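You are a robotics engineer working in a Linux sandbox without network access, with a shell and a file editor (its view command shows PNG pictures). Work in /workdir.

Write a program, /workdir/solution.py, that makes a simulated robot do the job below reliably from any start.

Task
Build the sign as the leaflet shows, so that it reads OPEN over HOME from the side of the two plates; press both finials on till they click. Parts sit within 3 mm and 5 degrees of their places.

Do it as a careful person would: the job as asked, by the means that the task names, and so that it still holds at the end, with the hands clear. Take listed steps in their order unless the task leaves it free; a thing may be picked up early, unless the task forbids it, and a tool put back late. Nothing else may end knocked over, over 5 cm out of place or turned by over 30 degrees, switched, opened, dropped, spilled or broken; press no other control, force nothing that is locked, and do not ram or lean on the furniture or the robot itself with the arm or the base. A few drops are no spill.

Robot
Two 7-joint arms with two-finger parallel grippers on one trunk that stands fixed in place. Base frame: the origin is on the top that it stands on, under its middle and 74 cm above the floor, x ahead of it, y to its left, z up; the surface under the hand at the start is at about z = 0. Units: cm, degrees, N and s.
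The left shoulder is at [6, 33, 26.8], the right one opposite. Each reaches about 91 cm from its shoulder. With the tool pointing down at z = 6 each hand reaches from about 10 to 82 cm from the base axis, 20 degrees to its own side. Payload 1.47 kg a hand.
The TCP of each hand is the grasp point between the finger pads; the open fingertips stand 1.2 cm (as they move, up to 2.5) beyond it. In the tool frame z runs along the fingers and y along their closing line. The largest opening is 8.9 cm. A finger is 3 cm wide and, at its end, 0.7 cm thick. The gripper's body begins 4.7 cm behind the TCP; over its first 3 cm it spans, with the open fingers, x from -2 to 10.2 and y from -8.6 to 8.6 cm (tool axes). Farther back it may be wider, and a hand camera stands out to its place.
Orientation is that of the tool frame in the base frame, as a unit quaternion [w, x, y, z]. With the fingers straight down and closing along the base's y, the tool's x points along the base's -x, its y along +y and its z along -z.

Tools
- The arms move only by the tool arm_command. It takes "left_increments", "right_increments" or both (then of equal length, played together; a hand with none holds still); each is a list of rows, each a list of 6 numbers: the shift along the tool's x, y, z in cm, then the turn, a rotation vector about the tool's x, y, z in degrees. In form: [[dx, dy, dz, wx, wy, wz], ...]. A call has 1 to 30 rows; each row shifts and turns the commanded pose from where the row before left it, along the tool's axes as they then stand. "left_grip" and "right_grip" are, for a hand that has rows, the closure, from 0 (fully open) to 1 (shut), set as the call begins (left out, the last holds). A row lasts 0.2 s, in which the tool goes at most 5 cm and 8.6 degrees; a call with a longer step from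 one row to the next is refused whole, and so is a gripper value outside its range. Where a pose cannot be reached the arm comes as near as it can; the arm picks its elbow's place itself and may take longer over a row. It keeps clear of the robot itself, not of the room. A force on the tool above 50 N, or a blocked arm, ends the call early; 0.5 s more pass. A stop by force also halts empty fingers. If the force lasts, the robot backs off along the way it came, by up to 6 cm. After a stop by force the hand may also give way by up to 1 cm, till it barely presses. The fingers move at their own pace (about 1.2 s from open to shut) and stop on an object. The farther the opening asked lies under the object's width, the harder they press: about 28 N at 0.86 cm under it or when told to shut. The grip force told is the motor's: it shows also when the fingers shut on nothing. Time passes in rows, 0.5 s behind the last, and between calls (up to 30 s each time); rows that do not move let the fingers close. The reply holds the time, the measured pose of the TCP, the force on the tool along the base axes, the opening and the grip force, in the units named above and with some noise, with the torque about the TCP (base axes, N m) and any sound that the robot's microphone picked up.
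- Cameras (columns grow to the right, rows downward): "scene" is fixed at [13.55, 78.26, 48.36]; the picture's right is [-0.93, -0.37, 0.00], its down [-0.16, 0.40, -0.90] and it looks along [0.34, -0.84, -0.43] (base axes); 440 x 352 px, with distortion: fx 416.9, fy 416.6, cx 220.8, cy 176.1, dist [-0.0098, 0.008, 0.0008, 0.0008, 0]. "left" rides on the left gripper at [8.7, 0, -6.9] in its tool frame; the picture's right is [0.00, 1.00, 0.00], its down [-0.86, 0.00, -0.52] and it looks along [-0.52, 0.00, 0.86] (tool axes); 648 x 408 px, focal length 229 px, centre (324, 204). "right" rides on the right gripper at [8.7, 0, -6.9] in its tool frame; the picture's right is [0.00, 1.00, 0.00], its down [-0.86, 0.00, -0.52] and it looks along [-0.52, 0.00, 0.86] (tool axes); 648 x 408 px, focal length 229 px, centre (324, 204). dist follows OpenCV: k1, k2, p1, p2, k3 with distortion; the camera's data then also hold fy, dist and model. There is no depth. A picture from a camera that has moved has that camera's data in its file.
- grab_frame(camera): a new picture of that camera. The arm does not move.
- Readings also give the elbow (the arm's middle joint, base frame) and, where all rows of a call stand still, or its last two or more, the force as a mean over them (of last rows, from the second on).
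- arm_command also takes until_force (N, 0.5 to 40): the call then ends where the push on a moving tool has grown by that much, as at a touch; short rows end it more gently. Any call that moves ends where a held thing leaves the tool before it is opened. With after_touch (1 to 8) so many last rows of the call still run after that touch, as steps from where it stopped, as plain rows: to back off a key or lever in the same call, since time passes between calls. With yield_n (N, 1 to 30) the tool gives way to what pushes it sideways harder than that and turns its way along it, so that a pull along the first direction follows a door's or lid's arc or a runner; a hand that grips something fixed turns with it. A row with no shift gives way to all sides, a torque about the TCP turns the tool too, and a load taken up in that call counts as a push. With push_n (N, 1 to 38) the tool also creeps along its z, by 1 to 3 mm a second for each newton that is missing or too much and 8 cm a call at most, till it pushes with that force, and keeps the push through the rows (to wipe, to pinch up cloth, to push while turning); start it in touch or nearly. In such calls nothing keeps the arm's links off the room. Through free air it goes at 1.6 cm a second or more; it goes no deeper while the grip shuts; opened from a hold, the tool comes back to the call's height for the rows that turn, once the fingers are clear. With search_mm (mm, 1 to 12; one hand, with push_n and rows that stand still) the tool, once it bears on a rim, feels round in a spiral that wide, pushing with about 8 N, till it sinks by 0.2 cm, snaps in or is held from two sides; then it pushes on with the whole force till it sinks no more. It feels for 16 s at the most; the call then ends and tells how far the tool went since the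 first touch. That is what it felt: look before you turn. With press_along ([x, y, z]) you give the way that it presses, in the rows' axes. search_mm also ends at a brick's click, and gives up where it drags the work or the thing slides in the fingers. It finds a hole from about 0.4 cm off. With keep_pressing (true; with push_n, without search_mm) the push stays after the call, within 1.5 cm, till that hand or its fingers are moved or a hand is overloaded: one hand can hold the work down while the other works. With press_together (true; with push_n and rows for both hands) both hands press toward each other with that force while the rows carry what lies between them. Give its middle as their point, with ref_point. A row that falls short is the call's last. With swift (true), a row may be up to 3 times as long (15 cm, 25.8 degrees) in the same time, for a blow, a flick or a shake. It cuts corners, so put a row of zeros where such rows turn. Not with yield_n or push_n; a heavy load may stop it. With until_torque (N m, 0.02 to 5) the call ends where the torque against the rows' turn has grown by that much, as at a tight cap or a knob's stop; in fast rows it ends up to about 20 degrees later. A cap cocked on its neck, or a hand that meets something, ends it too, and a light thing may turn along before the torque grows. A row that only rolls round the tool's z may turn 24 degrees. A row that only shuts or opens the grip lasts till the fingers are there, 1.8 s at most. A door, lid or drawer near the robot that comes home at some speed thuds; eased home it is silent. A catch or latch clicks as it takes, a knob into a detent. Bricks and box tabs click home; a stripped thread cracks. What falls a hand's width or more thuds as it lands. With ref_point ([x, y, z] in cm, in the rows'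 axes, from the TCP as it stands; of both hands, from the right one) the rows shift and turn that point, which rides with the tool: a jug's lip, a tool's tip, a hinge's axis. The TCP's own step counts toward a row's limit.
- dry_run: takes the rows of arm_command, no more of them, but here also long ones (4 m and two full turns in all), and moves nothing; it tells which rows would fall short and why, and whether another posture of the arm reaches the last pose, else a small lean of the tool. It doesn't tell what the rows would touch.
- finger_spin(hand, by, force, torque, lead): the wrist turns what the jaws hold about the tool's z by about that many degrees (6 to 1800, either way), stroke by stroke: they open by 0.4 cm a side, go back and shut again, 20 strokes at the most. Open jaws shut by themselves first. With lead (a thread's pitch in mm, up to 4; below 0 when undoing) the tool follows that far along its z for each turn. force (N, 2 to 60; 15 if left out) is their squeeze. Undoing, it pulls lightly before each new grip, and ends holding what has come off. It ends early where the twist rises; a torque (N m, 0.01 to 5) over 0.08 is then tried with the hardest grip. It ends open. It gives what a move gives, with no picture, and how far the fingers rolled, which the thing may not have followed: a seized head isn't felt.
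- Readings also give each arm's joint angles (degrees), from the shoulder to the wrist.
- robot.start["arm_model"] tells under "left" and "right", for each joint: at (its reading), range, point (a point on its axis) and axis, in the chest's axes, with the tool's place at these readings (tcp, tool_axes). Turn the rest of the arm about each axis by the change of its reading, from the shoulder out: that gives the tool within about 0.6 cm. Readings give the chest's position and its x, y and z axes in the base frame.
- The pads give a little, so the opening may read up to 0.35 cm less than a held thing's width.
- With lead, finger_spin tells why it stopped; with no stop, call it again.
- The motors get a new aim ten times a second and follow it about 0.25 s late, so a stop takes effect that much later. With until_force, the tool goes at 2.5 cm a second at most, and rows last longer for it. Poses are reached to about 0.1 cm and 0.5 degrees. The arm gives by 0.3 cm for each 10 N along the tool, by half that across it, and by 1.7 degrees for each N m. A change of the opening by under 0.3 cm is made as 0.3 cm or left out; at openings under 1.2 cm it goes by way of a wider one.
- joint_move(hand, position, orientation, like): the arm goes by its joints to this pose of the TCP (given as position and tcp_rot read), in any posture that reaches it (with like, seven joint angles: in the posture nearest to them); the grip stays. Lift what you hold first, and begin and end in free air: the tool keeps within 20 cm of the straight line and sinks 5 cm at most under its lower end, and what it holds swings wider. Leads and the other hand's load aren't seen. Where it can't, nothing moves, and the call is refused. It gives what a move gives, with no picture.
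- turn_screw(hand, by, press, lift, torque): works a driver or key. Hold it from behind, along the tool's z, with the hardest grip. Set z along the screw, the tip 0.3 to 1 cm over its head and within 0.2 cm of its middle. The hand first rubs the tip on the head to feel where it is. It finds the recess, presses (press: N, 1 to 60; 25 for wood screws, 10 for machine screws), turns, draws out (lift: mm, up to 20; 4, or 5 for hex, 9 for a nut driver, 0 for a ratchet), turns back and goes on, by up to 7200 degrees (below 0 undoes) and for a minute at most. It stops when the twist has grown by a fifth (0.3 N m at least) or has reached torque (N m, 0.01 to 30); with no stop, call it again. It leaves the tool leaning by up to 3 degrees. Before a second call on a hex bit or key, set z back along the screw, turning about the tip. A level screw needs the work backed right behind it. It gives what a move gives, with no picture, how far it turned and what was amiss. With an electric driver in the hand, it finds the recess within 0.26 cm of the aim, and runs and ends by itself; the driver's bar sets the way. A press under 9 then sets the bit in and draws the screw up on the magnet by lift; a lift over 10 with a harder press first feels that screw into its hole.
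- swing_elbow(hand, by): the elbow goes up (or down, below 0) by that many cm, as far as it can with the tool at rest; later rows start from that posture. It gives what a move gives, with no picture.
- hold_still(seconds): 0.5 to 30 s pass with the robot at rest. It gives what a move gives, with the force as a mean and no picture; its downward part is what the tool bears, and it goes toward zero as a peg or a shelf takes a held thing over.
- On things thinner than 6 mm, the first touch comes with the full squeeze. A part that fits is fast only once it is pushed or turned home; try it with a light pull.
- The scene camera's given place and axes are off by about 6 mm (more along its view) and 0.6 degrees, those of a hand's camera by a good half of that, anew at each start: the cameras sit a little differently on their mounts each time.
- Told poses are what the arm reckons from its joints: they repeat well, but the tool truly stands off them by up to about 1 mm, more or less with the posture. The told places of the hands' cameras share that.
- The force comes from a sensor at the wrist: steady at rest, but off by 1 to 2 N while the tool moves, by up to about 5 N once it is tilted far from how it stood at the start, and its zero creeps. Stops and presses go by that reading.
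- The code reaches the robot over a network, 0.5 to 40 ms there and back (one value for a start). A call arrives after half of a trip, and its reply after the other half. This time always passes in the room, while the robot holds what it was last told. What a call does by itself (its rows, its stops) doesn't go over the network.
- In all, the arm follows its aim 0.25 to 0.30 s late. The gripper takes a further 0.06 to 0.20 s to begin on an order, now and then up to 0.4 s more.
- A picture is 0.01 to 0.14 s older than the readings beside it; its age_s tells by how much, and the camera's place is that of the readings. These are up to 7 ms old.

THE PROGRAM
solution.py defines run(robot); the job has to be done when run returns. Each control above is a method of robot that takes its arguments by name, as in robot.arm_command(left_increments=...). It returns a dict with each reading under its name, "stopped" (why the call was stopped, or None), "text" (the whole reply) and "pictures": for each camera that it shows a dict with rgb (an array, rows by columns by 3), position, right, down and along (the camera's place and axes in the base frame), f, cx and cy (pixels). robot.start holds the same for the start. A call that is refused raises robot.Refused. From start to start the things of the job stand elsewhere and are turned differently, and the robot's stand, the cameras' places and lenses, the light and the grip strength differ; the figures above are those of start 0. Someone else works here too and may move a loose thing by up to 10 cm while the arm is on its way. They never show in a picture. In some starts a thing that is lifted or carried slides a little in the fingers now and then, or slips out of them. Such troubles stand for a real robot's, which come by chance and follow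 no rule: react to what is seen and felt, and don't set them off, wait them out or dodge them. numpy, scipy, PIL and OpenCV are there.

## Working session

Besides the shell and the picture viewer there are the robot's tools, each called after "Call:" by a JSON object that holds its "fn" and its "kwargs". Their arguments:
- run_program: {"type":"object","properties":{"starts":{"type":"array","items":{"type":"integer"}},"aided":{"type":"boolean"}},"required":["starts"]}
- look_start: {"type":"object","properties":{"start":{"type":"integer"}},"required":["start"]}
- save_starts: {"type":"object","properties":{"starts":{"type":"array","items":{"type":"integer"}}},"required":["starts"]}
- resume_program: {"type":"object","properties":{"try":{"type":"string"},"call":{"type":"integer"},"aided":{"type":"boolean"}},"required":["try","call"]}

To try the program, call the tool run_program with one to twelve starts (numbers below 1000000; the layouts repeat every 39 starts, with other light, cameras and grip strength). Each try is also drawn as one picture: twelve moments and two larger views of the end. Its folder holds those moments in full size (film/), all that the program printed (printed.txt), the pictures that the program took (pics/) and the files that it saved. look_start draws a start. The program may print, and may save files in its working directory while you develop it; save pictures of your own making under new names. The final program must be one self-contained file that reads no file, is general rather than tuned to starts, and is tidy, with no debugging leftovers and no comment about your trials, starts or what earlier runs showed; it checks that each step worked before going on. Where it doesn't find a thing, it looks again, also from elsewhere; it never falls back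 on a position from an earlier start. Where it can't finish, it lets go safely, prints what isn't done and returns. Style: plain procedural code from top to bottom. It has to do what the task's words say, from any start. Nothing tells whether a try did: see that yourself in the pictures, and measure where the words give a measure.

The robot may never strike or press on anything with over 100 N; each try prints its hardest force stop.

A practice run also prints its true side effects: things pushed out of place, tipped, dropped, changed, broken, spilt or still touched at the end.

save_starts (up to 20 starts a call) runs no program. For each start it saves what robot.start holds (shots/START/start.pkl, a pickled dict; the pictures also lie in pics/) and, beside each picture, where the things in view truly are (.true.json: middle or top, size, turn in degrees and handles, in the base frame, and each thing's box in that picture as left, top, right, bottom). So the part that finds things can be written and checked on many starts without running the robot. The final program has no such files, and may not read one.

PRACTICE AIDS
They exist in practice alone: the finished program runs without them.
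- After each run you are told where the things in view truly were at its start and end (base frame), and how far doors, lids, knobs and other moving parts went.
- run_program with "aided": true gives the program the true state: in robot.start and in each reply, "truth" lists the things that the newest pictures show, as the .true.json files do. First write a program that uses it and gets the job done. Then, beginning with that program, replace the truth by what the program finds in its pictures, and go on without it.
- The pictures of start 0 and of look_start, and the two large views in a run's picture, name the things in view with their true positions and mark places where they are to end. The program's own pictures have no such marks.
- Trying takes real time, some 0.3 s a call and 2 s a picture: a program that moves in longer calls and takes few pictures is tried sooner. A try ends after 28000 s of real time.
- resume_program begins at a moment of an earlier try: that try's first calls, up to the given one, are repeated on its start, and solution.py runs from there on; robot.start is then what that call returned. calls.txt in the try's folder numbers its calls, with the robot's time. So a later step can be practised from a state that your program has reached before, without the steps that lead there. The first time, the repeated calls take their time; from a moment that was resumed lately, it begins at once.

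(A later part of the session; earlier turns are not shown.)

View /workdir/runs/033_start10/film.png

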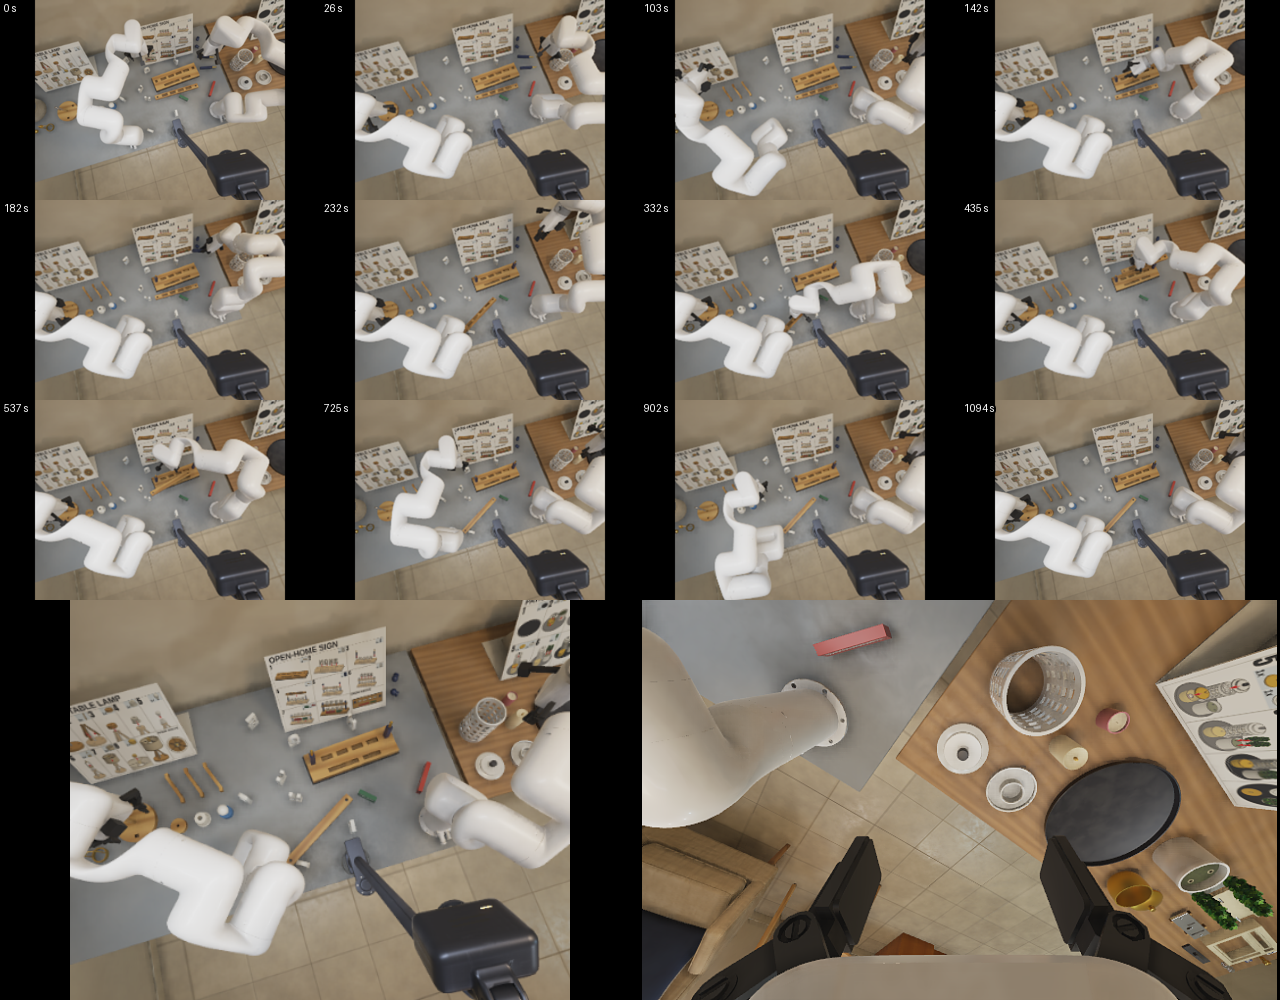

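```bash
cd /workdir && wc -l src/*.py && cat mk.sh && cat src/a_head.py src/b_models.py
```

```text
    75 src/a_head.py
   165 src/b_models.py
   206 src/c_vision.py
   322 src/d_find.py
   239 src/e_arm.py
   252 src/f_move.py
   250 src/g_plan.py
   265 src/h_look.py
   408 src/i_job.py
  2182 total
#!/bin/bash
# usage: mk.sh [last step] [run dir, first step [end]] ; extra overrides in dev/extra.py
cd /workdir; cat src/*.py > solution.py; [ -s dev/extra.py ] && cat dev/extra.py >> solution.py; cat dev/hooks.py >> solution.py
echo "LAST = ${1:-99}" >> solution.py
if [ -n "$2" ]; then
 if [ -n "$4" ]; then c=$(grep " END" runs/$2/log.txt | cut -d' ' -f1); f=end; else c=$(grep "=== STEP $3 " runs/$2/log.txt | head -1 | cut -d' ' -f1); f=$(printf step%02d $3); fi
 python3 -c "print('FIRST, RESUME_CALL, RESUME =',$3,',',$c,',',repr(open('runs/$2/snap/$f.pkl','rb').read()))" >> solution.py; echo "resume call $c"
fi
python3 -m py_compile solution.py
"""Builds the OPEN HOME sign in the order of its leaflet.

The hand cameras find the parts by matching solid models to the edges in the
pictures. Each part is then gripped, looked at in the hand, felt into its place
and checked there. Lengths are in cm, angles in degrees, poses are 4 x 4 matrices.
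"""
from functools import lru_cache

import cv2
import numpy as np
from scipy.optimize import linear_sum_assignment
from scipy.sparse.csgraph import shortest_path
from scipy.spatial.transform import Rotation

HANDS = ("left", "right")
state = {}


# ---------------------------------------------------------------- poses

def shift(x=0.0, y=0.0, z=0.0):
    T = np.eye(4)
    T[:3, 3] = x, y, z
    return T


def turn(x=0.0, y=0.0, z=0.0):
    T = np.eye(4)
    T[:3, :3] = Rotation.from_rotvec([x, y, z], degrees=True).as_matrix()
    return T


def inv(T):
    back = np.eye(4)
    back[:3, :3], back[:3, 3] = T[:3, :3].T, -T[:3, 3] @ T[:3, :3]
    return back


def apply(T, points):
    return np.asarray(points, float) @ T[:3, :3].T + T[:3, 3]


def rotvec(T):
    return Rotation.from_matrix(T[:3, :3]).as_rotvec(degrees=True)


def length(v):
    return np.sqrt(np.einsum("...i,...i", v, v))


def unit(v):
    return v / (length(v)[..., None] + 1e-12)


def heading(v):
    return np.degrees(np.arctan2(v[1], v[0]))


def moved(T, by):
    """The pose T shifted by a vector in base axes."""
    return shift(*by) @ T


def twist(step):
    return shift(*step[:3]) @ turn(*step[3:])


def halfway(a, b):
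    step = inv(a) @ b
    return a @ twist(np.r_[step[:3, 3], rotvec(step)] / 2)


DOWN = turn(y=180)
UP = np.array([0.0, 0.0, 1.0])


# ---------------------------------------------------------------- the kit
# A part's frame lies in the middle of its underside: x to the reader's right,
# y away from the reader, z up.

SIZE = {"plinth": (35.0, 11.2, 3.0), "rail": (33.6, 3.4, 2.2), "post": (1.8, 1.8, 13.0),
        "finial": (2.7, 2.7, 3.4), "day": (12.0, 1.6, 3.6), "time": (7.0, 1.6, 3.6),
        "leaflet": (42.0, 19.3, 26.5), **dict.fromkeys("HOMEPN", (4.4, 1.8, 6.9))}
COLOUR = {"plinth": "wood", "rail": "wood", "post": "blue", "finial": "blue",
          "day": "red", "time": "green", **dict.fromkeys("HOMEPN", "white")}
SYMMETRY = {"post": 4, "finial": 12, **dict.fromkeys(("H", "O", "M", "rail", "day", "time"), 2)}
LETTER_X = (-9.3, -3.1, 3.1, 9.3)
POST_X = (-15.0, 15.0)
ROW_Y, PLATE_Y = 1.6, -3.6
PLATE_X = {"day": -4.5, "time": 7.0}
PLAY = 0.1
FOOT, GLYPH_THICKNESS = 1.6, 1.4
SHOULDER, PIN_RADIUS = 9.4, 0.45
BALL_RADIUS, COLLAR_RADIUS, COLLAR_HEIGHT, BORE_RADIUS = 1.33, 1.12, 0.86, 0.58
BALL = np.array([0.0, 0.0, 2.05])
LEAFLET_FACE, LEAFLET_LEAN = 31.0, 29.7


def arc(x, y, a, b, start=0, end=345):
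    t = np.radians(np.arange(start, end + 1, 15))
    return list(zip(x + a * np.cos(t), y + b * np.sin(t)))


def oblong(x, y, width, depth):
    a, b = width / 2, depth / 2
    return [(x - a, y - b), (x + a, y - b), (x + a, y + b), (x - a, y + b)]


# Outlines run anticlockwise, holes clockwise.
GLYPHS = {
    "H": [[(-2.08, 1.6), (-1.05, 1.6), (-1.05, 4.05), (1.05, 4.05), (1.05, 1.6), (2.08, 1.6), (2.08, 6.9),
           (1.05, 6.9), (1.05, 5), (-1.05, 5), (-1.05, 6.9), (-2.08, 6.9)]],
    "O": [arc(0, 4.22, 2.16, 2.68), arc(0, 4.22, 1.1, 1.65)[::-1]],
    "M": [[(-2.08, 1.6), (-1.07, 1.6), (-1.07, 4.4), (-0.53, 3.1), (0.53, 3.1), (1.07, 4.4), (1.07, 1.6),
           (2.08, 1.6), (2.08, 6.9), (0.85, 6.9), (0, 4.55), (-0.85, 6.9), (-2.08, 6.9)]],
    "E": [[(-2.08, 1.6), (2.08, 1.6), (2.08, 2.8), (-1.04, 2.8), (-1.04, 3.85), (1.5, 3.85), (1.5, 4.9),
           (-1.04, 4.9), (-1.04, 5.92), (2.08, 5.92), (2.08, 6.9), (-2.08, 6.9)]],
    "P": [[(-2.05, 1.6), (-1, 1.6), (-1, 3.66), *arc(0.45, 5.28, 1.62, 1.62, -90, 90), (-2.05, 6.9)],
          [(-1, 4.68), *arc(0.45, 5.28, 0.6, 0.6, -90, 90), (-1, 5.88)][::-1]],
    "N": [[(-2.08, 1.6), (-1.05, 1.6), (-1.05, 5.1), (0.83, 1.6), (2.08, 1.6), (2.08, 6.9), (1.05, 6.9),
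           (1.05, 3.45), (-0.82, 6.9), (-2.08, 6.9)]],
}


def edge(a, b, normal_a, normal_b, step):
    """Samples of an edge, as rows of point, direction and the normals of its two faces."""
    a, b = np.array(a, float), np.array(b, float)
    n = max(1, int(round(length(b - a) / step)))
    points = a + np.outer((np.arange(n) + 0.5) / n, b - a)
    return np.stack(np.broadcast_arrays(points, unit(b - a), normal_a, normal_b), 1)


def prism(loop, low, high, step):
    """Edges of an outline in x and y that is drawn out along z."""
    corners = np.c_[np.array(loop, float), np.zeros(len(loop))]
    ahead = np.roll(corners, -1, 0)
    normals = np.cross(unit(ahead - corners), UP)
    rows = []
    for a, b, normal, before in zip(corners, ahead, normals, np.roll(normals, 1, 0)):
        rows.append(edge(a + low * UP, b + low * UP, normal, -UP, step))
        rows.append(edge(a + high * UP, b + high * UP, normal, UP, step))
        if np.cross(before, normal)[2] > 0.01:
            rows.append(edge(a + low * UP, a + high * UP, normal, before, step))
    return np.concatenate(rows)


def rim(loop, z, step, facing=UP):
    """Edges round an opening in a level face."""
    return np.concatenate([edge((*a, z), (*b, z), facing, facing, step)
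                           for a, b in zip(loop, loop[1:] + loop[:1])])


@lru_cache(None)
def edges_of(kind):
    width, depth, height = SIZE[kind]
    if kind in GLYPHS:
        glyph = np.concatenate([prism(loop, -GLYPH_THICKNESS / 2, GLYPH_THICKNESS / 2, 0.45)
                                for loop in GLYPHS[kind]]) @ turn(x=90)[:3, :3].T
        return np.concatenate([glyph[glyph[:, 0, 2] > FOOT + 0.05],
                               prism(oblong(0, 0, width, depth), 0, FOOT, 0.45)])
    if kind == "plinth":
        slots = [oblong(x, ROW_Y, 4.4 + PLAY, 1.8 + PLAY) for x in LETTER_X]
        slots += [oblong(x, ROW_Y, 1.8 + PLAY, 1.8 + PLAY) for x in POST_X]
        slots += [oblong(x, PLATE_Y, SIZE[k][0] + PLAY, 1.6 + PLAY) for k, x in PLATE_X.items()]
        return np.concatenate([rim(oblong(0, 0, width, depth), height, 1.0)]
                              + [rim(slot, height, 0.4) for slot in slots])
    if kind == "rail":
        slots = [oblong(x, 0, 4.4 + PLAY, 1.8 + PLAY) for x in LETTER_X]
        slots += [arc(x, 0, 0.58, 0.58) for x in POST_X]
        return np.concatenate([prism(oblong(0, 0, width, depth), 0, height, 0.8)]
                              + [rim(slot, height, 0.4) for slot in slots]
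                              + [rim(slot, 0, 0.4, -UP) for slot in slots[4:]])
    if kind == "leaflet":
        return rim(oblong(0, LEAFLET_FACE / 2 + 0.2, width, LEAFLET_FACE - 0.2), 0.3, 0.7) @ turn(x=90 - LEAFLET_LEAN)[:3, :3].T
    if kind == "post":
        return prism(oblong(0, 0, width, depth), 0, SHOULDER, 0.35)
    if kind == "finial":
        return np.concatenate([prism(arc(0, 0, COLLAR_RADIUS, COLLAR_RADIUS), 0, COLLAR_HEIGHT, 0.3),
                               rim(arc(0, 0, BORE_RADIUS, BORE_RADIUS)[::2], 0, 1.0, -UP)])
    return prism(oblong(0, 0, width, depth), 0, height, 0.4)


@lru_cache(None)
def glyph_mask(kind):
    """The letter's face in 0.5 mm cells, a little shrunk."""
    mask = np.zeros((160, 120), np.uint8)
    cv2.fillPoly(mask, [np.int32(np.round(np.array(loop) * 20 + (60, 10))) for loop in GLYPHS[kind]], 1)
    return cv2.erode(mask, np.ones((3, 3), np.uint8)) > 0


def inside(kind, p):
    """Which points lie within the part, for parts that can hide their own edges."""
    x, y, z = p[..., 0], p[..., 1], p[..., 2]
    if kind in GLYPHS:
        face = glyph_mask(kind)[np.clip(z * 20 + 10.5, 0, 159).astype(int),
                                np.clip(x * 20 + 60.5, 0, 119).astype(int)]
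        return ((face & (abs(y) < GLYPH_THICKNESS / 2 - 0.03))
                | ((abs(x) < 2.17) & (abs(y) < 0.87) & (z > 0.03) & (z < FOOT - 0.03)))
    if kind == "finial":
        return ((length(p - BALL) < BALL_RADIUS - 0.03)
                | ((np.hypot(x, y) < COLLAR_RADIUS - 0.04) & (z > 0.03) & (z < COLLAR_HEIGHT - 0.03)))
    return (abs(x) < 0.87) & (abs(y) < 0.87) & (z > 0.03) & (z < SHOULDER - 0.03)


def ball_outline(centre, radius, eye, count):
    sight = unit(eye - centre)
    side = unit(np.cross(sight, (0.13, 0.29, 0.95)))
    t = np.linspace(0, 2 * np.pi, count, endpoint=False)[:, None]
    out = np.cos(t) * side + np.sin(t) * np.cross(sight, side)
    lean = radius / length(eye - centre)
    return centre + radius * (out * np.sqrt(max(0, 1 - lean ** 2)) + lean * sight), np.cross(sight, out)


def shaft_outline(radius, low, high, eye, count):
    side = unit(np.cross(eye, UP)) * radius
    axis = np.outer(np.linspace(low, high, count), UP)
    return np.concatenate([axis + side, axis - side]), np.tile(UP, (2 * count, 1))


def outline(kind, eye):
    """Points and directions of the edges that are seen from eye, in the part's frame."""
    rows = edges_of(kind)
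    facing = np.einsum("nij,nj->ni", rows[:, 2:], unit(eye - rows[:, 0]))
    rounded = abs((rows[:, 2] * rows[:, 3]).sum(1) - 0.95) < 0.045
    rows = rows[np.where(rounded, facing.prod(1) < 0, facing.max(1) > 0.1)]
    pieces = [(rows[:, 0], rows[:, 1])]
    if kind == "finial":
        pieces += [ball_outline(BALL, BALL_RADIUS, eye, 36)]
    if kind == "post":
        tip = SIZE["post"][2] - PIN_RADIUS
        points, directions = ball_outline(tip * UP, PIN_RADIUS, eye, 12)
        pieces += [shaft_outline(PIN_RADIUS, SHOULDER + 0.2, tip, eye, 10),
                   (points[points[:, 2] > tip], directions[points[:, 2] > tip])]
    points, directions = (np.concatenate(column) for column in zip(*pieces))
    if kind in GLYPHS or kind in ("finial", "post"):
        rays = points[:, None] + unit(eye - points)[:, None] * 0.15 * 1.3 ** np.arange(14)[:, None]
        seen = ~inside(kind, rays).any(1)
        points, directions = points[seen], directions[seen]
    return points, directions
```

```bash
cd /workdir && cat src/f_move.py src/h_look.py
```

```text
# ---------------------------------------------------------------- moving

PARK = np.array([-50.0, -35, 0, 120, 0, 95, -40])
FULL_GAP = 8.88


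def call(control, **arguments):
    state["reading"] = getattr(state["robot"], control)(**arguments)
    state["clicks"] += any(sound in str(state["reading"].get("heard")) for sound in ("snap", "click"))
    return state["reading"]


def closure(gap):
    return float(np.interp(gap, (0, 1.81, 3.59, 5.27, FULL_GAP), (1, 0.8, 0.6, 0.4, 0)))


def rows_between(start, end, step, swing=8.0):
    """Rows that lead the tool along the straight line from one pose to another."""
    way, spin = end[:3, 3] - start[:3, 3], rotvec(inv(start) @ end)
    n = max(1, int(np.ceil(max(length(way) / step, length(spin) / swing))))
    return [[*map(float, (start @ turn(*spin * i / n))[:3, :3].T @ way / n), *map(float, spin / n)]
            for i in range(n)]


def play(hand, rows, gap=None, **options):
    """Plays rows; tells whether they all ran."""
    if gap is not None:
        options[hand + "_grip"] = closure(gap)
    for i in range(0, len(rows), 30):
        if call("arm_command", **{hand + "_increments": rows[i:i + 30]}, **options)["stopped"]:
            return False
    return True


def near(a, b, distance, angle):
    return length(a[:3, 3] - b[:3, 3]) < distance and length(rotvec(inv(a) @ b)) < angle


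def glide(hand, goal, step=3.0, gap=None, **options):
    """Moves the tool straight to a pose; tells whether it got there. Rows count from the pose
    that was last commanded, where that is known."""
    aimed = moved(state["aimed"][hand], state["bias"][hand])
    ran = play(hand, rows_between(aimed if near(aimed, tool(hand), 0.15, 0.7) else tool(hand), goal, step), gap, **options)
    state["aimed"][hand] = moved(goal if ran else tool(hand), -state["bias"][hand])
    return ran and near(tool(hand), goal, 0.5, 2.5)


def set_gap(hand, gap):
    if abs(gap_of(hand) - gap) > 0.2:
        play(hand, [[0.0] * 6], gap)


def room_at(hand, q, obstacles):
    """The room, up to 3 cm, that the arm and its load have in these postures."""
    poses, gap, load = chain(hand, q)[2], gap_of(hand), state["load"]
    room = np.minimum(arm_room(hand, q, gap, obstacles), 3.0)
    close = distances(placed(poses, hand_points(round(gap, 1))[0][::12]), obstacles).min(1) < 7
    if close.any():
        room[close] = np.minimum(room[close], hand_room(poses[close], gap, obstacles))
    if load and load["hand"] == hand:
        room = np.minimum(room, distances(placed(poses @ load["pose"], part_points(load["kind"])), obstacles).min(1))
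    return room


def risk(hand, a, b, obstacles):
    """A cost of the straight line in joint space between two postures: inf where something is in the way."""
    count = int(abs(b - a)[:6].max() / 1.8 + abs(b - a)[6] / 8) + 4
    shares = np.sin(np.linspace(0, np.pi / 2, count)) ** 2
    q, gone = a + np.outer(shares, b - a), shares * abs(b - a)[:6].max()
    room = room_at(hand, q, obstacles)
    if room.min() < min(0.3, room[0] - 0.05, room[-1] - 0.05):
        return np.inf
    spare = berth(hand, q[np.r_[0:count:3, -1]], gap_of(hand), reserved_for(hand))
    wanted = np.minimum(np.minimum(room[0] + gone / 10, room[-1] + (gone[-1] - gone) / 10), 2.8)
    return 8 * max(0, (wanted - room).max() - 0.3) + 3 * max(0, min(0, spare[0], spare[-1]) - spare.min() - 0.5)


def stepping_stones(hand, ends, obstacles):
    """Free postures above and on the robot's side of two others, and some high up between them."""
    stones = []
    for q, pose in zip(ends, chain(hand, ends)[2]):
        inward = unit((state["arm_model"][hand]["point"][0] - pose[:3, 3]) * (1, 1, 0))
        shifts = [max(height - pose[2, 3], 5) * UP + way * inward for height in (22, 29, 37) for way in (0, 10, 20)]
        shifts += [3 * UP, 6 * UP, 10 * UP, 3 * UP + 10 * inward, 3 * UP - 7 * pose[:3, 2]]
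        found, arrived = converge(hand, np.array([moved(pose, by) for by in shifts]), np.tile(q, (len(shifts), 1)))
        stones += [*found[arrived], np.r_[q[0], PARK[1:6], q[6]], np.r_[q[0], -10, 0, 115, 0, 75, q[6]]]
    pairs = np.array(stones)[state["dice"].integers(len(stones), size=(2, 16))]
    stones = np.r_[stones, pairs.mean(0) + state["dice"].normal(size=(16, 7)) * (15, 15, 10, 20, 20, 25, 40)]
    stones = stones[~np.tril(abs(stones[:, None] - stones).max(2) < 5, -1).any(1)]
    return stones[np.isfinite(awkwardness(hand, stones)) & (room_at(hand, stones, obstacles) > 2)
                  & (berth(hand, stones, gap_of(hand), reserved_for(hand)) > -1)]


def route(hand, end, refused):
    """The best postures by which to go to another, or None: high up with an empty hand, low with a
    load. Ways are checked as they are needed."""
    obstacles, ends = obstacles_for(hand) + [TABLE], np.array([joints(hand), end])
    stones = np.r_[ends, stepping_stones(hand, ends, obstacles)]
    costs = (abs(stones[:, None] - stones) / (45, 45, 45, 45, 60, 60, 90)).max(2) + 0.3
    heights = chain(hand, stones)[2][:, 2, 3]
    dislike = np.maximum(heights - 14, 0) / 6 if state["load"] else np.maximum(30 - heights, 0) / 15
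    costs *= 1 + np.maximum(dislike[:, None], dislike)
    checked = np.zeros(costs.shape, bool)
    for posture in refused:
        costs[0, abs(stones - posture).max(1) < 12] = np.inf
    while True:
        total, before = shortest_path(np.where(checked | (checked.sum() < 400), costs, np.inf), indices=0,
                                      return_predecessors=True)
        if not np.isfinite(total[1]):
            return None
        path = [1]
        while path[0]:
            path.insert(0, before[path[0]])
        unchecked = [(a, b) for a, b in zip(path, path[1:]) if not checked[a, b]]
        if not unchecked:
            return stones[path[1:]]
        for a, b in unchecked:
            extra = risk(hand, stones[a], stones[b], obstacles)
            costs[a, b], checked[a, b] = costs[a, b] + extra, True
            if extra > 1:
                break


def straight(hand, a, b):
    """Whether the tool goes fairly straight along a line in joint space."""
    path = chain(hand, np.linspace(a, b, 11))[2][:, :3, 3]
    chord = np.linspace(path[0], path[-1], 11)
    return length(path - chord).max() < 14 and path[:, 2].min() > min(path[0, 2], path[-1, 2]) - 3.5


def joint_move(hand, q):
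    """Asks for a move to a posture; tells whether the robot took it on."""
    pose = chain(hand, q)[2][0]
    x, y, z, w = Rotation.from_matrix(pose[:3, :3]).as_quat().tolist()
    try:
        call("joint_move", hand=hand, position=pose[:3, 3].tolist(), orientation=[w, x, y, z], like=q.tolist())
    except state["robot"].Refused:
        return False
    state["aimed"][hand] = pose
    return True


def trace(hand, q):
    """Leads the tool by rows along the path that a line in joint space gives it."""
    poses = chain(hand, np.linspace(joints(hand), q, int(abs(q - joints(hand)).max() / 6) + 2))[2]
    play(hand, [row for a, b in zip(poses, poses[1:]) for row in rows_between(a, b, 4.0)])
    state["aimed"][hand] = poses[-1]


def follow(hand, q):
    """Goes to a posture along the straight line in joint space, in legs as long as the robot takes.
    Tells whether it arrived, or gives None if a move was stopped."""
    for _ in range(7):
        start = joints(hand)
        legs = [start + share * (q - start) for share in (1, 0.6, 0.35, 0.2, 0.1, 0.05)]
        legs = [leg for leg in legs if straight(hand, start, leg)]
        leg = next((leg for leg in legs[:3] if joint_move(hand, leg)), None)
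        if leg is None:
            trace(hand, leg := legs[0])
        if state["reading"]["stopped"]:
            return None
        points, _, poses = chain(hand, [q, leg, joints(hand)])
        if length(points[1] - points[2]).max() > 9 or not near(poses[1], poses[2], 2, 6):
            return False
        if near(poses[0], poses[1], 0.01, 0.1):
            return True
    return False


def travel(hand, q):
    """Takes the arm to a posture through free air; tells whether it arrived."""
    if not state["load"] and room_at(hand, joints(hand)[None], obstacles_for(hand) + [TABLE])[0] < 0.5:
        withdraw(hand)
    refused = []
    while len(refused) < 3 and (stones := route(hand, q, refused)) is not None:
        for stone in stones:
            arrived = abs(stone - joints(hand)).max() < 0.5 or follow(hand, stone)
            if not arrived:
                break
        if arrived is not False:
            return bool(arrived)
        refused.append(stone)
    state["missed"].append((hand, q))
    return False


def parked(hand):
    return abs(joints(hand) - PARK)[:6].max() < 10


def park(hand):
    return parked(hand) or travel(hand, np.r_[PARK[:6], joints(hand)[6]])


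def go_to(hand, q, gap):
    """Parks the other arm and takes this one to a posture, with its fingers at this opening."""
    if not park(other(hand)):
        return False
    set_gap(hand, gap)
    return travel(hand, q)


def withdraw(hand, distance=7.0):
    """Draws the hand out from among the parts by the freest straight way."""
    start, obstacles, choices = tool(hand), obstacles_for(hand) + [TABLE], []
    for share in np.linspace(0, 1, 5):
        out = unit(share * UP - (1 - share) * start[:3, 2]) * distance
        poses = np.array([moved(start, k * out) for k in (0.1, 0.2, 0.35, 0.5, 0.75, 1)])
        q, arrived = converge(hand, poses, np.tile(joints(hand), (len(poses), 1)))
        room = np.minimum(hand_room(poses, gap_of(hand), obstacles), arm_room(hand, q, gap_of(hand), obstacles))
        choices.append((min(room.min(), 0.3) * 10 + room[-1] - 5 * (~arrived).sum(), poses[-1]))
    return glide(hand, max(choices, key=lambda choice: choice[0])[1], 1.5)


def look(hand):
    view = make_view(hand, state["robot"].grab_frame(camera=hand)["pictures"][hand], gap_of(hand))
    state["bias"][hand] = state["bias"][hand] + view["tool"][:3, 3] - tool(hand)[:3, 3]
    return view


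def viewpoint(point, azimuth, height, lean, turns):
    """The hand and posture from which a camera best sees a point from about this side."""
    options = np.array([(a, b, c) for a in turns for b in (0, 15, 30) for c in (0, 7, 14)], float)
    goals = np.array([shift(*point) @ turn(z=azimuth + a) @ turn(y=-lean - b) @ shift(z=height + c) @ DOWN
                      for a, b, c in options])
    penalties = np.c_[abs((options[:, 0] + 90) % 180 - 90), options[:, 1:]] @ (1 / 40, 1 / 20, 1 / 7)
    best = None, None, np.inf
    for hand in HANDS:
        obstacles = obstacles_for(hand, alone=True)
        blocking = [box for box in obstacles if distances(point[None], [box])[0] > 0.2]
        blocked = hidden((goals @ MOUNT)[:, :3, 3], point, blocking)
        room = np.where(hand_room(goals, FULL_GAP, obstacles + [TABLE]) > 2, 0, np.inf)
        q, cost = postures(hand, goals)
        q, cost = q.reshape(-1, 7), (cost + (penalties + 3 * blocked + room)[:, None]).ravel()
        q, cost = q[np.argsort(cost)[:60]], np.sort(cost)[:60]
        cost += np.where(arm_room(hand, q, FULL_GAP, obstacles + [TABLE]) > 2, 0, np.inf)
        cost += doubt(hand, q, FULL_GAP) + 0.5 * ((hand == "left") != (point[1] > 0))
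        if cost.min() < best[2]:
            best = hand, q[cost.argmin()], cost.min()
    return best[:2]


def visit(viewpoints):
    """Takes a picture from each of the viewpoints that can be reached."""
    views = []
    for hand in sorted(HANDS, key=parked):
        stops = [q for which, q in viewpoints if which == hand]
        while stops:
            if go_to(hand, stops.pop(np.argmin([abs(q - joints(hand)).max() for q in stops])), FULL_GAP):
                views.append(look(hand))
    return views


# ---------------------------------------------------------------- looking round

# Places over the table, from the plinth, and the ways in which the camera faces there.
STATIONS = ((12, 32, 180), (12, 26, 60), (-2, 40, 110), (-16, 32, 160), (-14, 16, -110), (8, 8, 130),
            (-18, -4, 180), (10, -4, -60), (12, -26, -130), (-2, -30, -70), (-16, -24, -160), (-16, -8, -70))
GROUPS = (["rail"], ["day"], ["time"], ["post"], ["finial"], list(GLYPHS))


def best_plinth(views):
    finds = [find for spot in likely_spots(votes(views, "wood", 3.0), "plinth", np.eye(4), 3)
             for find in search("plinth", spot, np.eye(4), views, 2.0, 0.4) if find["match"][1] > 0.45]
    return max(finds, key=lambda find: find["match"][0])["pose"] if finds else None


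def find_plinth(views):
    """Finds the plinth and the leaflet behind it, in these views or else in more from high above."""
    for y in (0, -35, 30, None):
        pose = best_plinth(views)
        if pose is not None:
            leaflet, share = find_leaflet(views, pose)
            if share > LEAST_MATCH["white"]:
                state["parts"][0]["pose"], state["leaflet"] = pose, leaflet
                return True
        if y is not None:
            views += visit([viewpoint(np.array([32.0, y, 0]), 0, 32, 0, (0, -30, 30))])
    return False


def tour(stations, middle, height):
    return visit([viewpoint(middle * (1, 1, 0) + (x, y, 0), azimuth, height, 0, (0, -30, 30))
                  for x, y, azimuth in stations])


def close_up(part):
    """A viewpoint that shows a part well: the face of a letter or plate, or anything else from above."""
    kind, pose = part["kind"], part["pose"]
    lean = 15 if kind in GLYPHS or kind in PLATE_X else 0
    return viewpoint(middle_of(kind, pose)[:3, 3], heading(pose[:3, 1]), 13, lean, (0, -25, 25, 180, 155, 205))


def lost(among=None):
    return [part for part in among or state["parts"] if part["pose"] is None]


def lose(part, spot):
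    """Notes that a part has to be looked for, and where it was last."""
    part.update(pose=None, traces=[spot], stopped_over=False)


def identify(views, manner):
    """Finds the lost parts in these views; those that are in doubt get a closer look."""
    for kinds in GROUPS:
        parts = [part for part in lost() if part["kind"] in kinds]
        doubtful = [part for part in locate(parts, views, manner) if part["excess"] < 0.11 or part["lead"] < 60 or manner]
        views += visit([close_up(part) for part in doubtful])
        for part in doubtful:
            part.update(traces=part["traces"][:1] + [middle_of(part["kind"], part["pose"])[:3, 3]], pose=None)
        for part in locate([part for part in parts if doubtful and part["pose"] is None], views, manner):
            if part["excess"] < (0.04, 0.12, 0.2 if part["kind"] in GLYPHS else 0.08)[manner * (part["kind"] != "finial")]:
                part["pose"] = None
            elif manner and part["kind"] in PLATE_X and print_side(part, views) < 0:
                part["pose"] = part["pose"] @ shift(z=SIZE[part["kind"]][2]) @ turn(x=180)
    for part in loose():
        y = middle_of(part["kind"], part["pose"])[1, 3] - state["leaflet"][1, 3]
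        state["sides"] = min(state["sides"][0], y - 7), max(state["sides"][1], y + 5)


def print_side(plate, views):
    """How much lighter a plate's faces are near its top edge, where its words are, than near the other."""
    (width, depth, height), pose = SIZE[plate["kind"]], plate["pose"]
    total, weights = 0.0, 0.2 / 30 ** 2
    for view in nearest_views(views, middle_of(plate["kind"], pose)[:3, 3], 6):
        eye = apply(inv(pose), camera_of(view)[:3, 3])
        points = apply(pose, corners(np.linspace(-0.3, 0.3, 30) * width, (np.sign(eye[1]) * depth / 2,), np.linspace(0.4, height - 0.4, 10)))
        pixels, distance = project(view, points)
        if (in_sight(view, pixels, distance) & ~hidden(points, camera_of(view)[:3, 3], cover_for(plate) + [TABLE])).all():
            lower, upper = sample(smooth(view), pixels).min(1).reshape(30, 2, 5).mean((0, 2)) + 10
            weight = max(abs(unit(eye)[1]) - 0.3, 0) / length(eye) ** 2
            total, weights = total + weight * np.log(upper / lower), weights + weight
    return total / weights


def look_all_over(parts, views, manners):
    """Tours the table, from other sides each time, till these parts are found; tells whether they are."""
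    for turn_by, nearer in ((100, 8), (-100, 3)):
        stations = [(x - nearer, y, azimuth + turn_by) for x, y, azimuth in STATIONS]
        views += tour(stations, state["parts"][0]["pose"][:3, 3], 26)
        if found(parts, views, manners):
            return True
    return False


def found(parts, views, manners):
    for manner in manners:
        if lost(parts):
            identify(views, manner)
    return not lost(parts)


def survey():
    """Finds all that belongs to the job; tells whether at least the plinth shows."""
    views = [make_view(hand, state["reading"]["pictures"][hand], gap_of(hand)) for hand in HANDS]
    if not find_plinth(views):
        return False
    views += tour(STATIONS, state["parts"][0]["pose"][:3, 3], 26)
    calibrate(views)
    if not found(state["parts"], views, [AS_LAID]):
        look_all_over(state["parts"], views, [AS_LAID])
    return True


def find_again(parts, spot, manner):
    """Looks for parts that aren't where they were, and for any that went with them: first round
    that spot, then all over."""
    for part in parts:
        lose(part, spot if part["pose"] is None else part["pose"][:3, 3])
    views = tour([(0, 0, azimuth) for azimuth in (0, 90, 180, 270)], spot, 22)
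    for part in loose():
        shares = [refit(part, view)[1] for view in views if shows_well(view, part, 42)]
        if shares and np.mean(shares) < 1:
            lose(part, part["pose"][:3, 3])
            parts = parts + [part]
    manners = range(manner, PROPPED + 1)
    return found(parts, views, manners) or look_all_over(parts, views, manners)


# ---------------------------------------------------------------- watching parts

IN_HAND = np.array([0.15, 0.03, 0.1, 0.3, 0.7, 0.3])
SLID = np.array([0.4, 0.03, 0.4, 0.3, 1.0, 0.3])
SIGN_PLAY = np.array([0.3, 0.3, 0.15, 0.15, 0.15, 0.6])
SEAT_PLAY = np.array([0.08, 0.08, 0.3, 2.0, 2.0, 1.0])


def cover_for(part):
    """What may hide a part's edges."""
    return [box for each in known() if each is not part for box in part_obstacles(each["kind"], each["pose"])]


def best_slide(models, view, axes, span):
    """The shift along two axes that best lays models (kind, pose, cover) on a view's edges."""
    slides = np.mgrid[-10:11, -10:11].reshape(2, -1).T / 10
    found = sum(agreement(view, kind, pose, "coarse", slides * span, cover, axes)[0] for kind, pose, cover in models)
    return shift(*slides[np.argmax(found * (1 - 0.15 * length(slides)))] * span @ axes)


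def refit(part, view):
    """The best pose of a loose part near its known one, and how well the view bears it out."""
    kind, cover = part["kind"], cover_for(part)
    pose = best_slide([(kind, part["pose"], cover)], view, np.eye(3)[:2], 1.0) @ part["pose"]
    pose = refine(kind, pose, [view], ON_TABLE / (3, 3, 1, 1, 1, 2), middle_of(kind, pose), cover=cover)
    return pose, match(kind, pose, [view], cover)[1] / LEAST_MATCH[COLOUR[kind]]


def still_there(part, view):
    """Refines a loose part's pose in a close view; tells whether it shows there."""
    pose, borne_out = refit(part, view)
    there = borne_out > 1.3 or borne_out > 1 and tint(part["kind"], pose, [view]) > 0.4
    if there:
        part["pose"] = pose
    return there


def shows_well(view, part, distance):
    """Whether most of a part's place is in a view, within this distance."""
    kind, pose, eye = part["kind"], part["pose"], camera_of(view)[:3, 3]
    points = seen_outline(view, kind, pose, cover_for(part) + robot_obstacles())[0]
    return (length(pose[:3, 3] - eye) < distance
            and in_sight(view, *project(view, points)).sum() > 0.7 * len(outline(kind, apply(inv(pose), eye))[0]))


def vanished(part, view):
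    return shows_well(view, part, 28) and refit(part, view)[1] < 0.6


def crosswise_share(view, kind, pose):
    """How well a view bears out those edges of a held part that show a slide between the pads."""
    found, sought = agreement(view, kind, pose, "fine", crosswise=True)
    return found[0] / (sought + 5)


def see_held(view):
    """Notes where the held part is in the hand. It may have swung between the pads or slid, most
    likely downward. If it shows nowhere near, it is astray and has to be gripped anew."""
    load = state["load"]
    kind, expected, pads = load["kind"], view["tool"] @ load["pose"], view["tool"] @ shift(z=1.5)
    pose = refine(kind, expected, [view], IN_HAND, pads)
    share = crosswise_share(view, kind, pose)
    if share < 0.5:
        across = unit(np.cross(pads[:3, 1], UP))
        axes = np.array([np.cross(pads[:3, 1], across), across])
        slides, rivals = np.mgrid[-0.9:1.51:0.1, -0.9:0.91:0.15].reshape(2, -1).T, [(share + 0.15, pose)]
        costs = np.hypot(slides[:, 0] * np.where(slides[:, 0] > 0, 0.1, 0.2), slides[:, 1] * 0.3)
        for notch in (0, -1, 1, -2, 2, -4, 4, -6, 6):
            swung = pads @ turn(y=notch * 26 / max(SIZE[kind])) @ inv(pads) @ expected
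            i = np.argmax(agreement(view, kind, swung, "coarse", slides, axes=axes, crosswise=True)[0] * (1 - 2 * costs))
            rival = refine(kind, moved(swung, slides[i] @ axes), [view], SLID, pads)
            rivals.append((crosswise_share(view, kind, rival) - 0.1 * abs(notch) ** 0.7 - costs[i], rival))
        pose = max(rivals, key=lambda rival: rival[0])[1]
    load["pose"] = inv(view["tool"]) @ pose
    load["astray"] |= crosswise_share(view, kind, pose) < 0.22 - 0.15 * load["part"].get("regrips", 0)


def moved_models(models, motion):
    return [(kind, motion @ pose, [(motion @ middle, half, radius) for middle, half, radius in cover])
            for kind, pose, cover in models]


def see_sign(view, cover):
    """How the plinth and all that sits on it stand off their known places in this view, or None."""
    plinth = state["parts"][0]
    models = [(part["kind"], part["pose"], cover + cover_for(part)) for part in [plinth] + state["seated"]]
    slid = best_slide(models, view, view["told"][:3, :2].T, 0.6)
    motion = fit_together(moved_models(models, slid), [view], SIGN_PLAY, slid @ plinth["pose"], (4, 3, 2, 2, 1.5)) @ slid
    found, sought = np.sum([np.hstack(agreement(view, kind, pose, "fine", cover=boxes))
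                            for kind, pose, boxes in moved_models(models, motion)], 0)
    state["dbg"] = found, sought
    return motion if found > 0.35 * sought else None


def see_base(base, view, cover):
    """The pose of the plinth or the rail as this view shows it, or None. Their places are noted."""
    motion = see_sign(view, cover)
    if motion is None:
        return None
    plinth = state["parts"][0]
    shown, pose = motion @ plinth["pose"], motion @ base["pose"]
    if base is not plinth:
        pose = refine(base["kind"], pose, [view], np.array([0.1, 0.1, 0.03, 0.1, 0.1, 0.3]), reaches=(3, 2, 1.5),
                      cover=cover + cover_for(base))
        base["seat"] = levelled(inv(shown) @ pose, base["seat"][2, 3])
    move_sign(levelled(shown, 0))
    return pose


def levelled(pose, height):
    return shift(*pose[:2, 3], height) @ turn(z=heading(pose[:3, 0]))


def move_sign(pose):
    state["parts"][0]["pose"] = pose
    for part in state["seated"]:
        part["pose"] = part["base"]["pose"] @ part["seat"]


def find_sign(views):
    """Finds the plinth anew; tells whether it shows."""
    pose = best_plinth(views) if views else None
    if pose is not None:
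        move_sign(pose)
    return pose is not None


def sits(part, base, seat, view):
    """Whether a view shows a part in its seat."""
    kind, cover = part["kind"], cover_for(part)
    shown = see_base(base, view, [])
    if shown is None:
        return False
    pose = refine(kind, shown @ seat, [view], SEAT_PLAY, cover=cover)
    share = match(kind, pose, [view], cover)[1]
    state["dbg"] = share, inv(shown @ seat) @ pose
    return share > LEAST_MATCH[COLOUR[kind]] and near(pose, shown @ seat, 0.28, 4.5)
```

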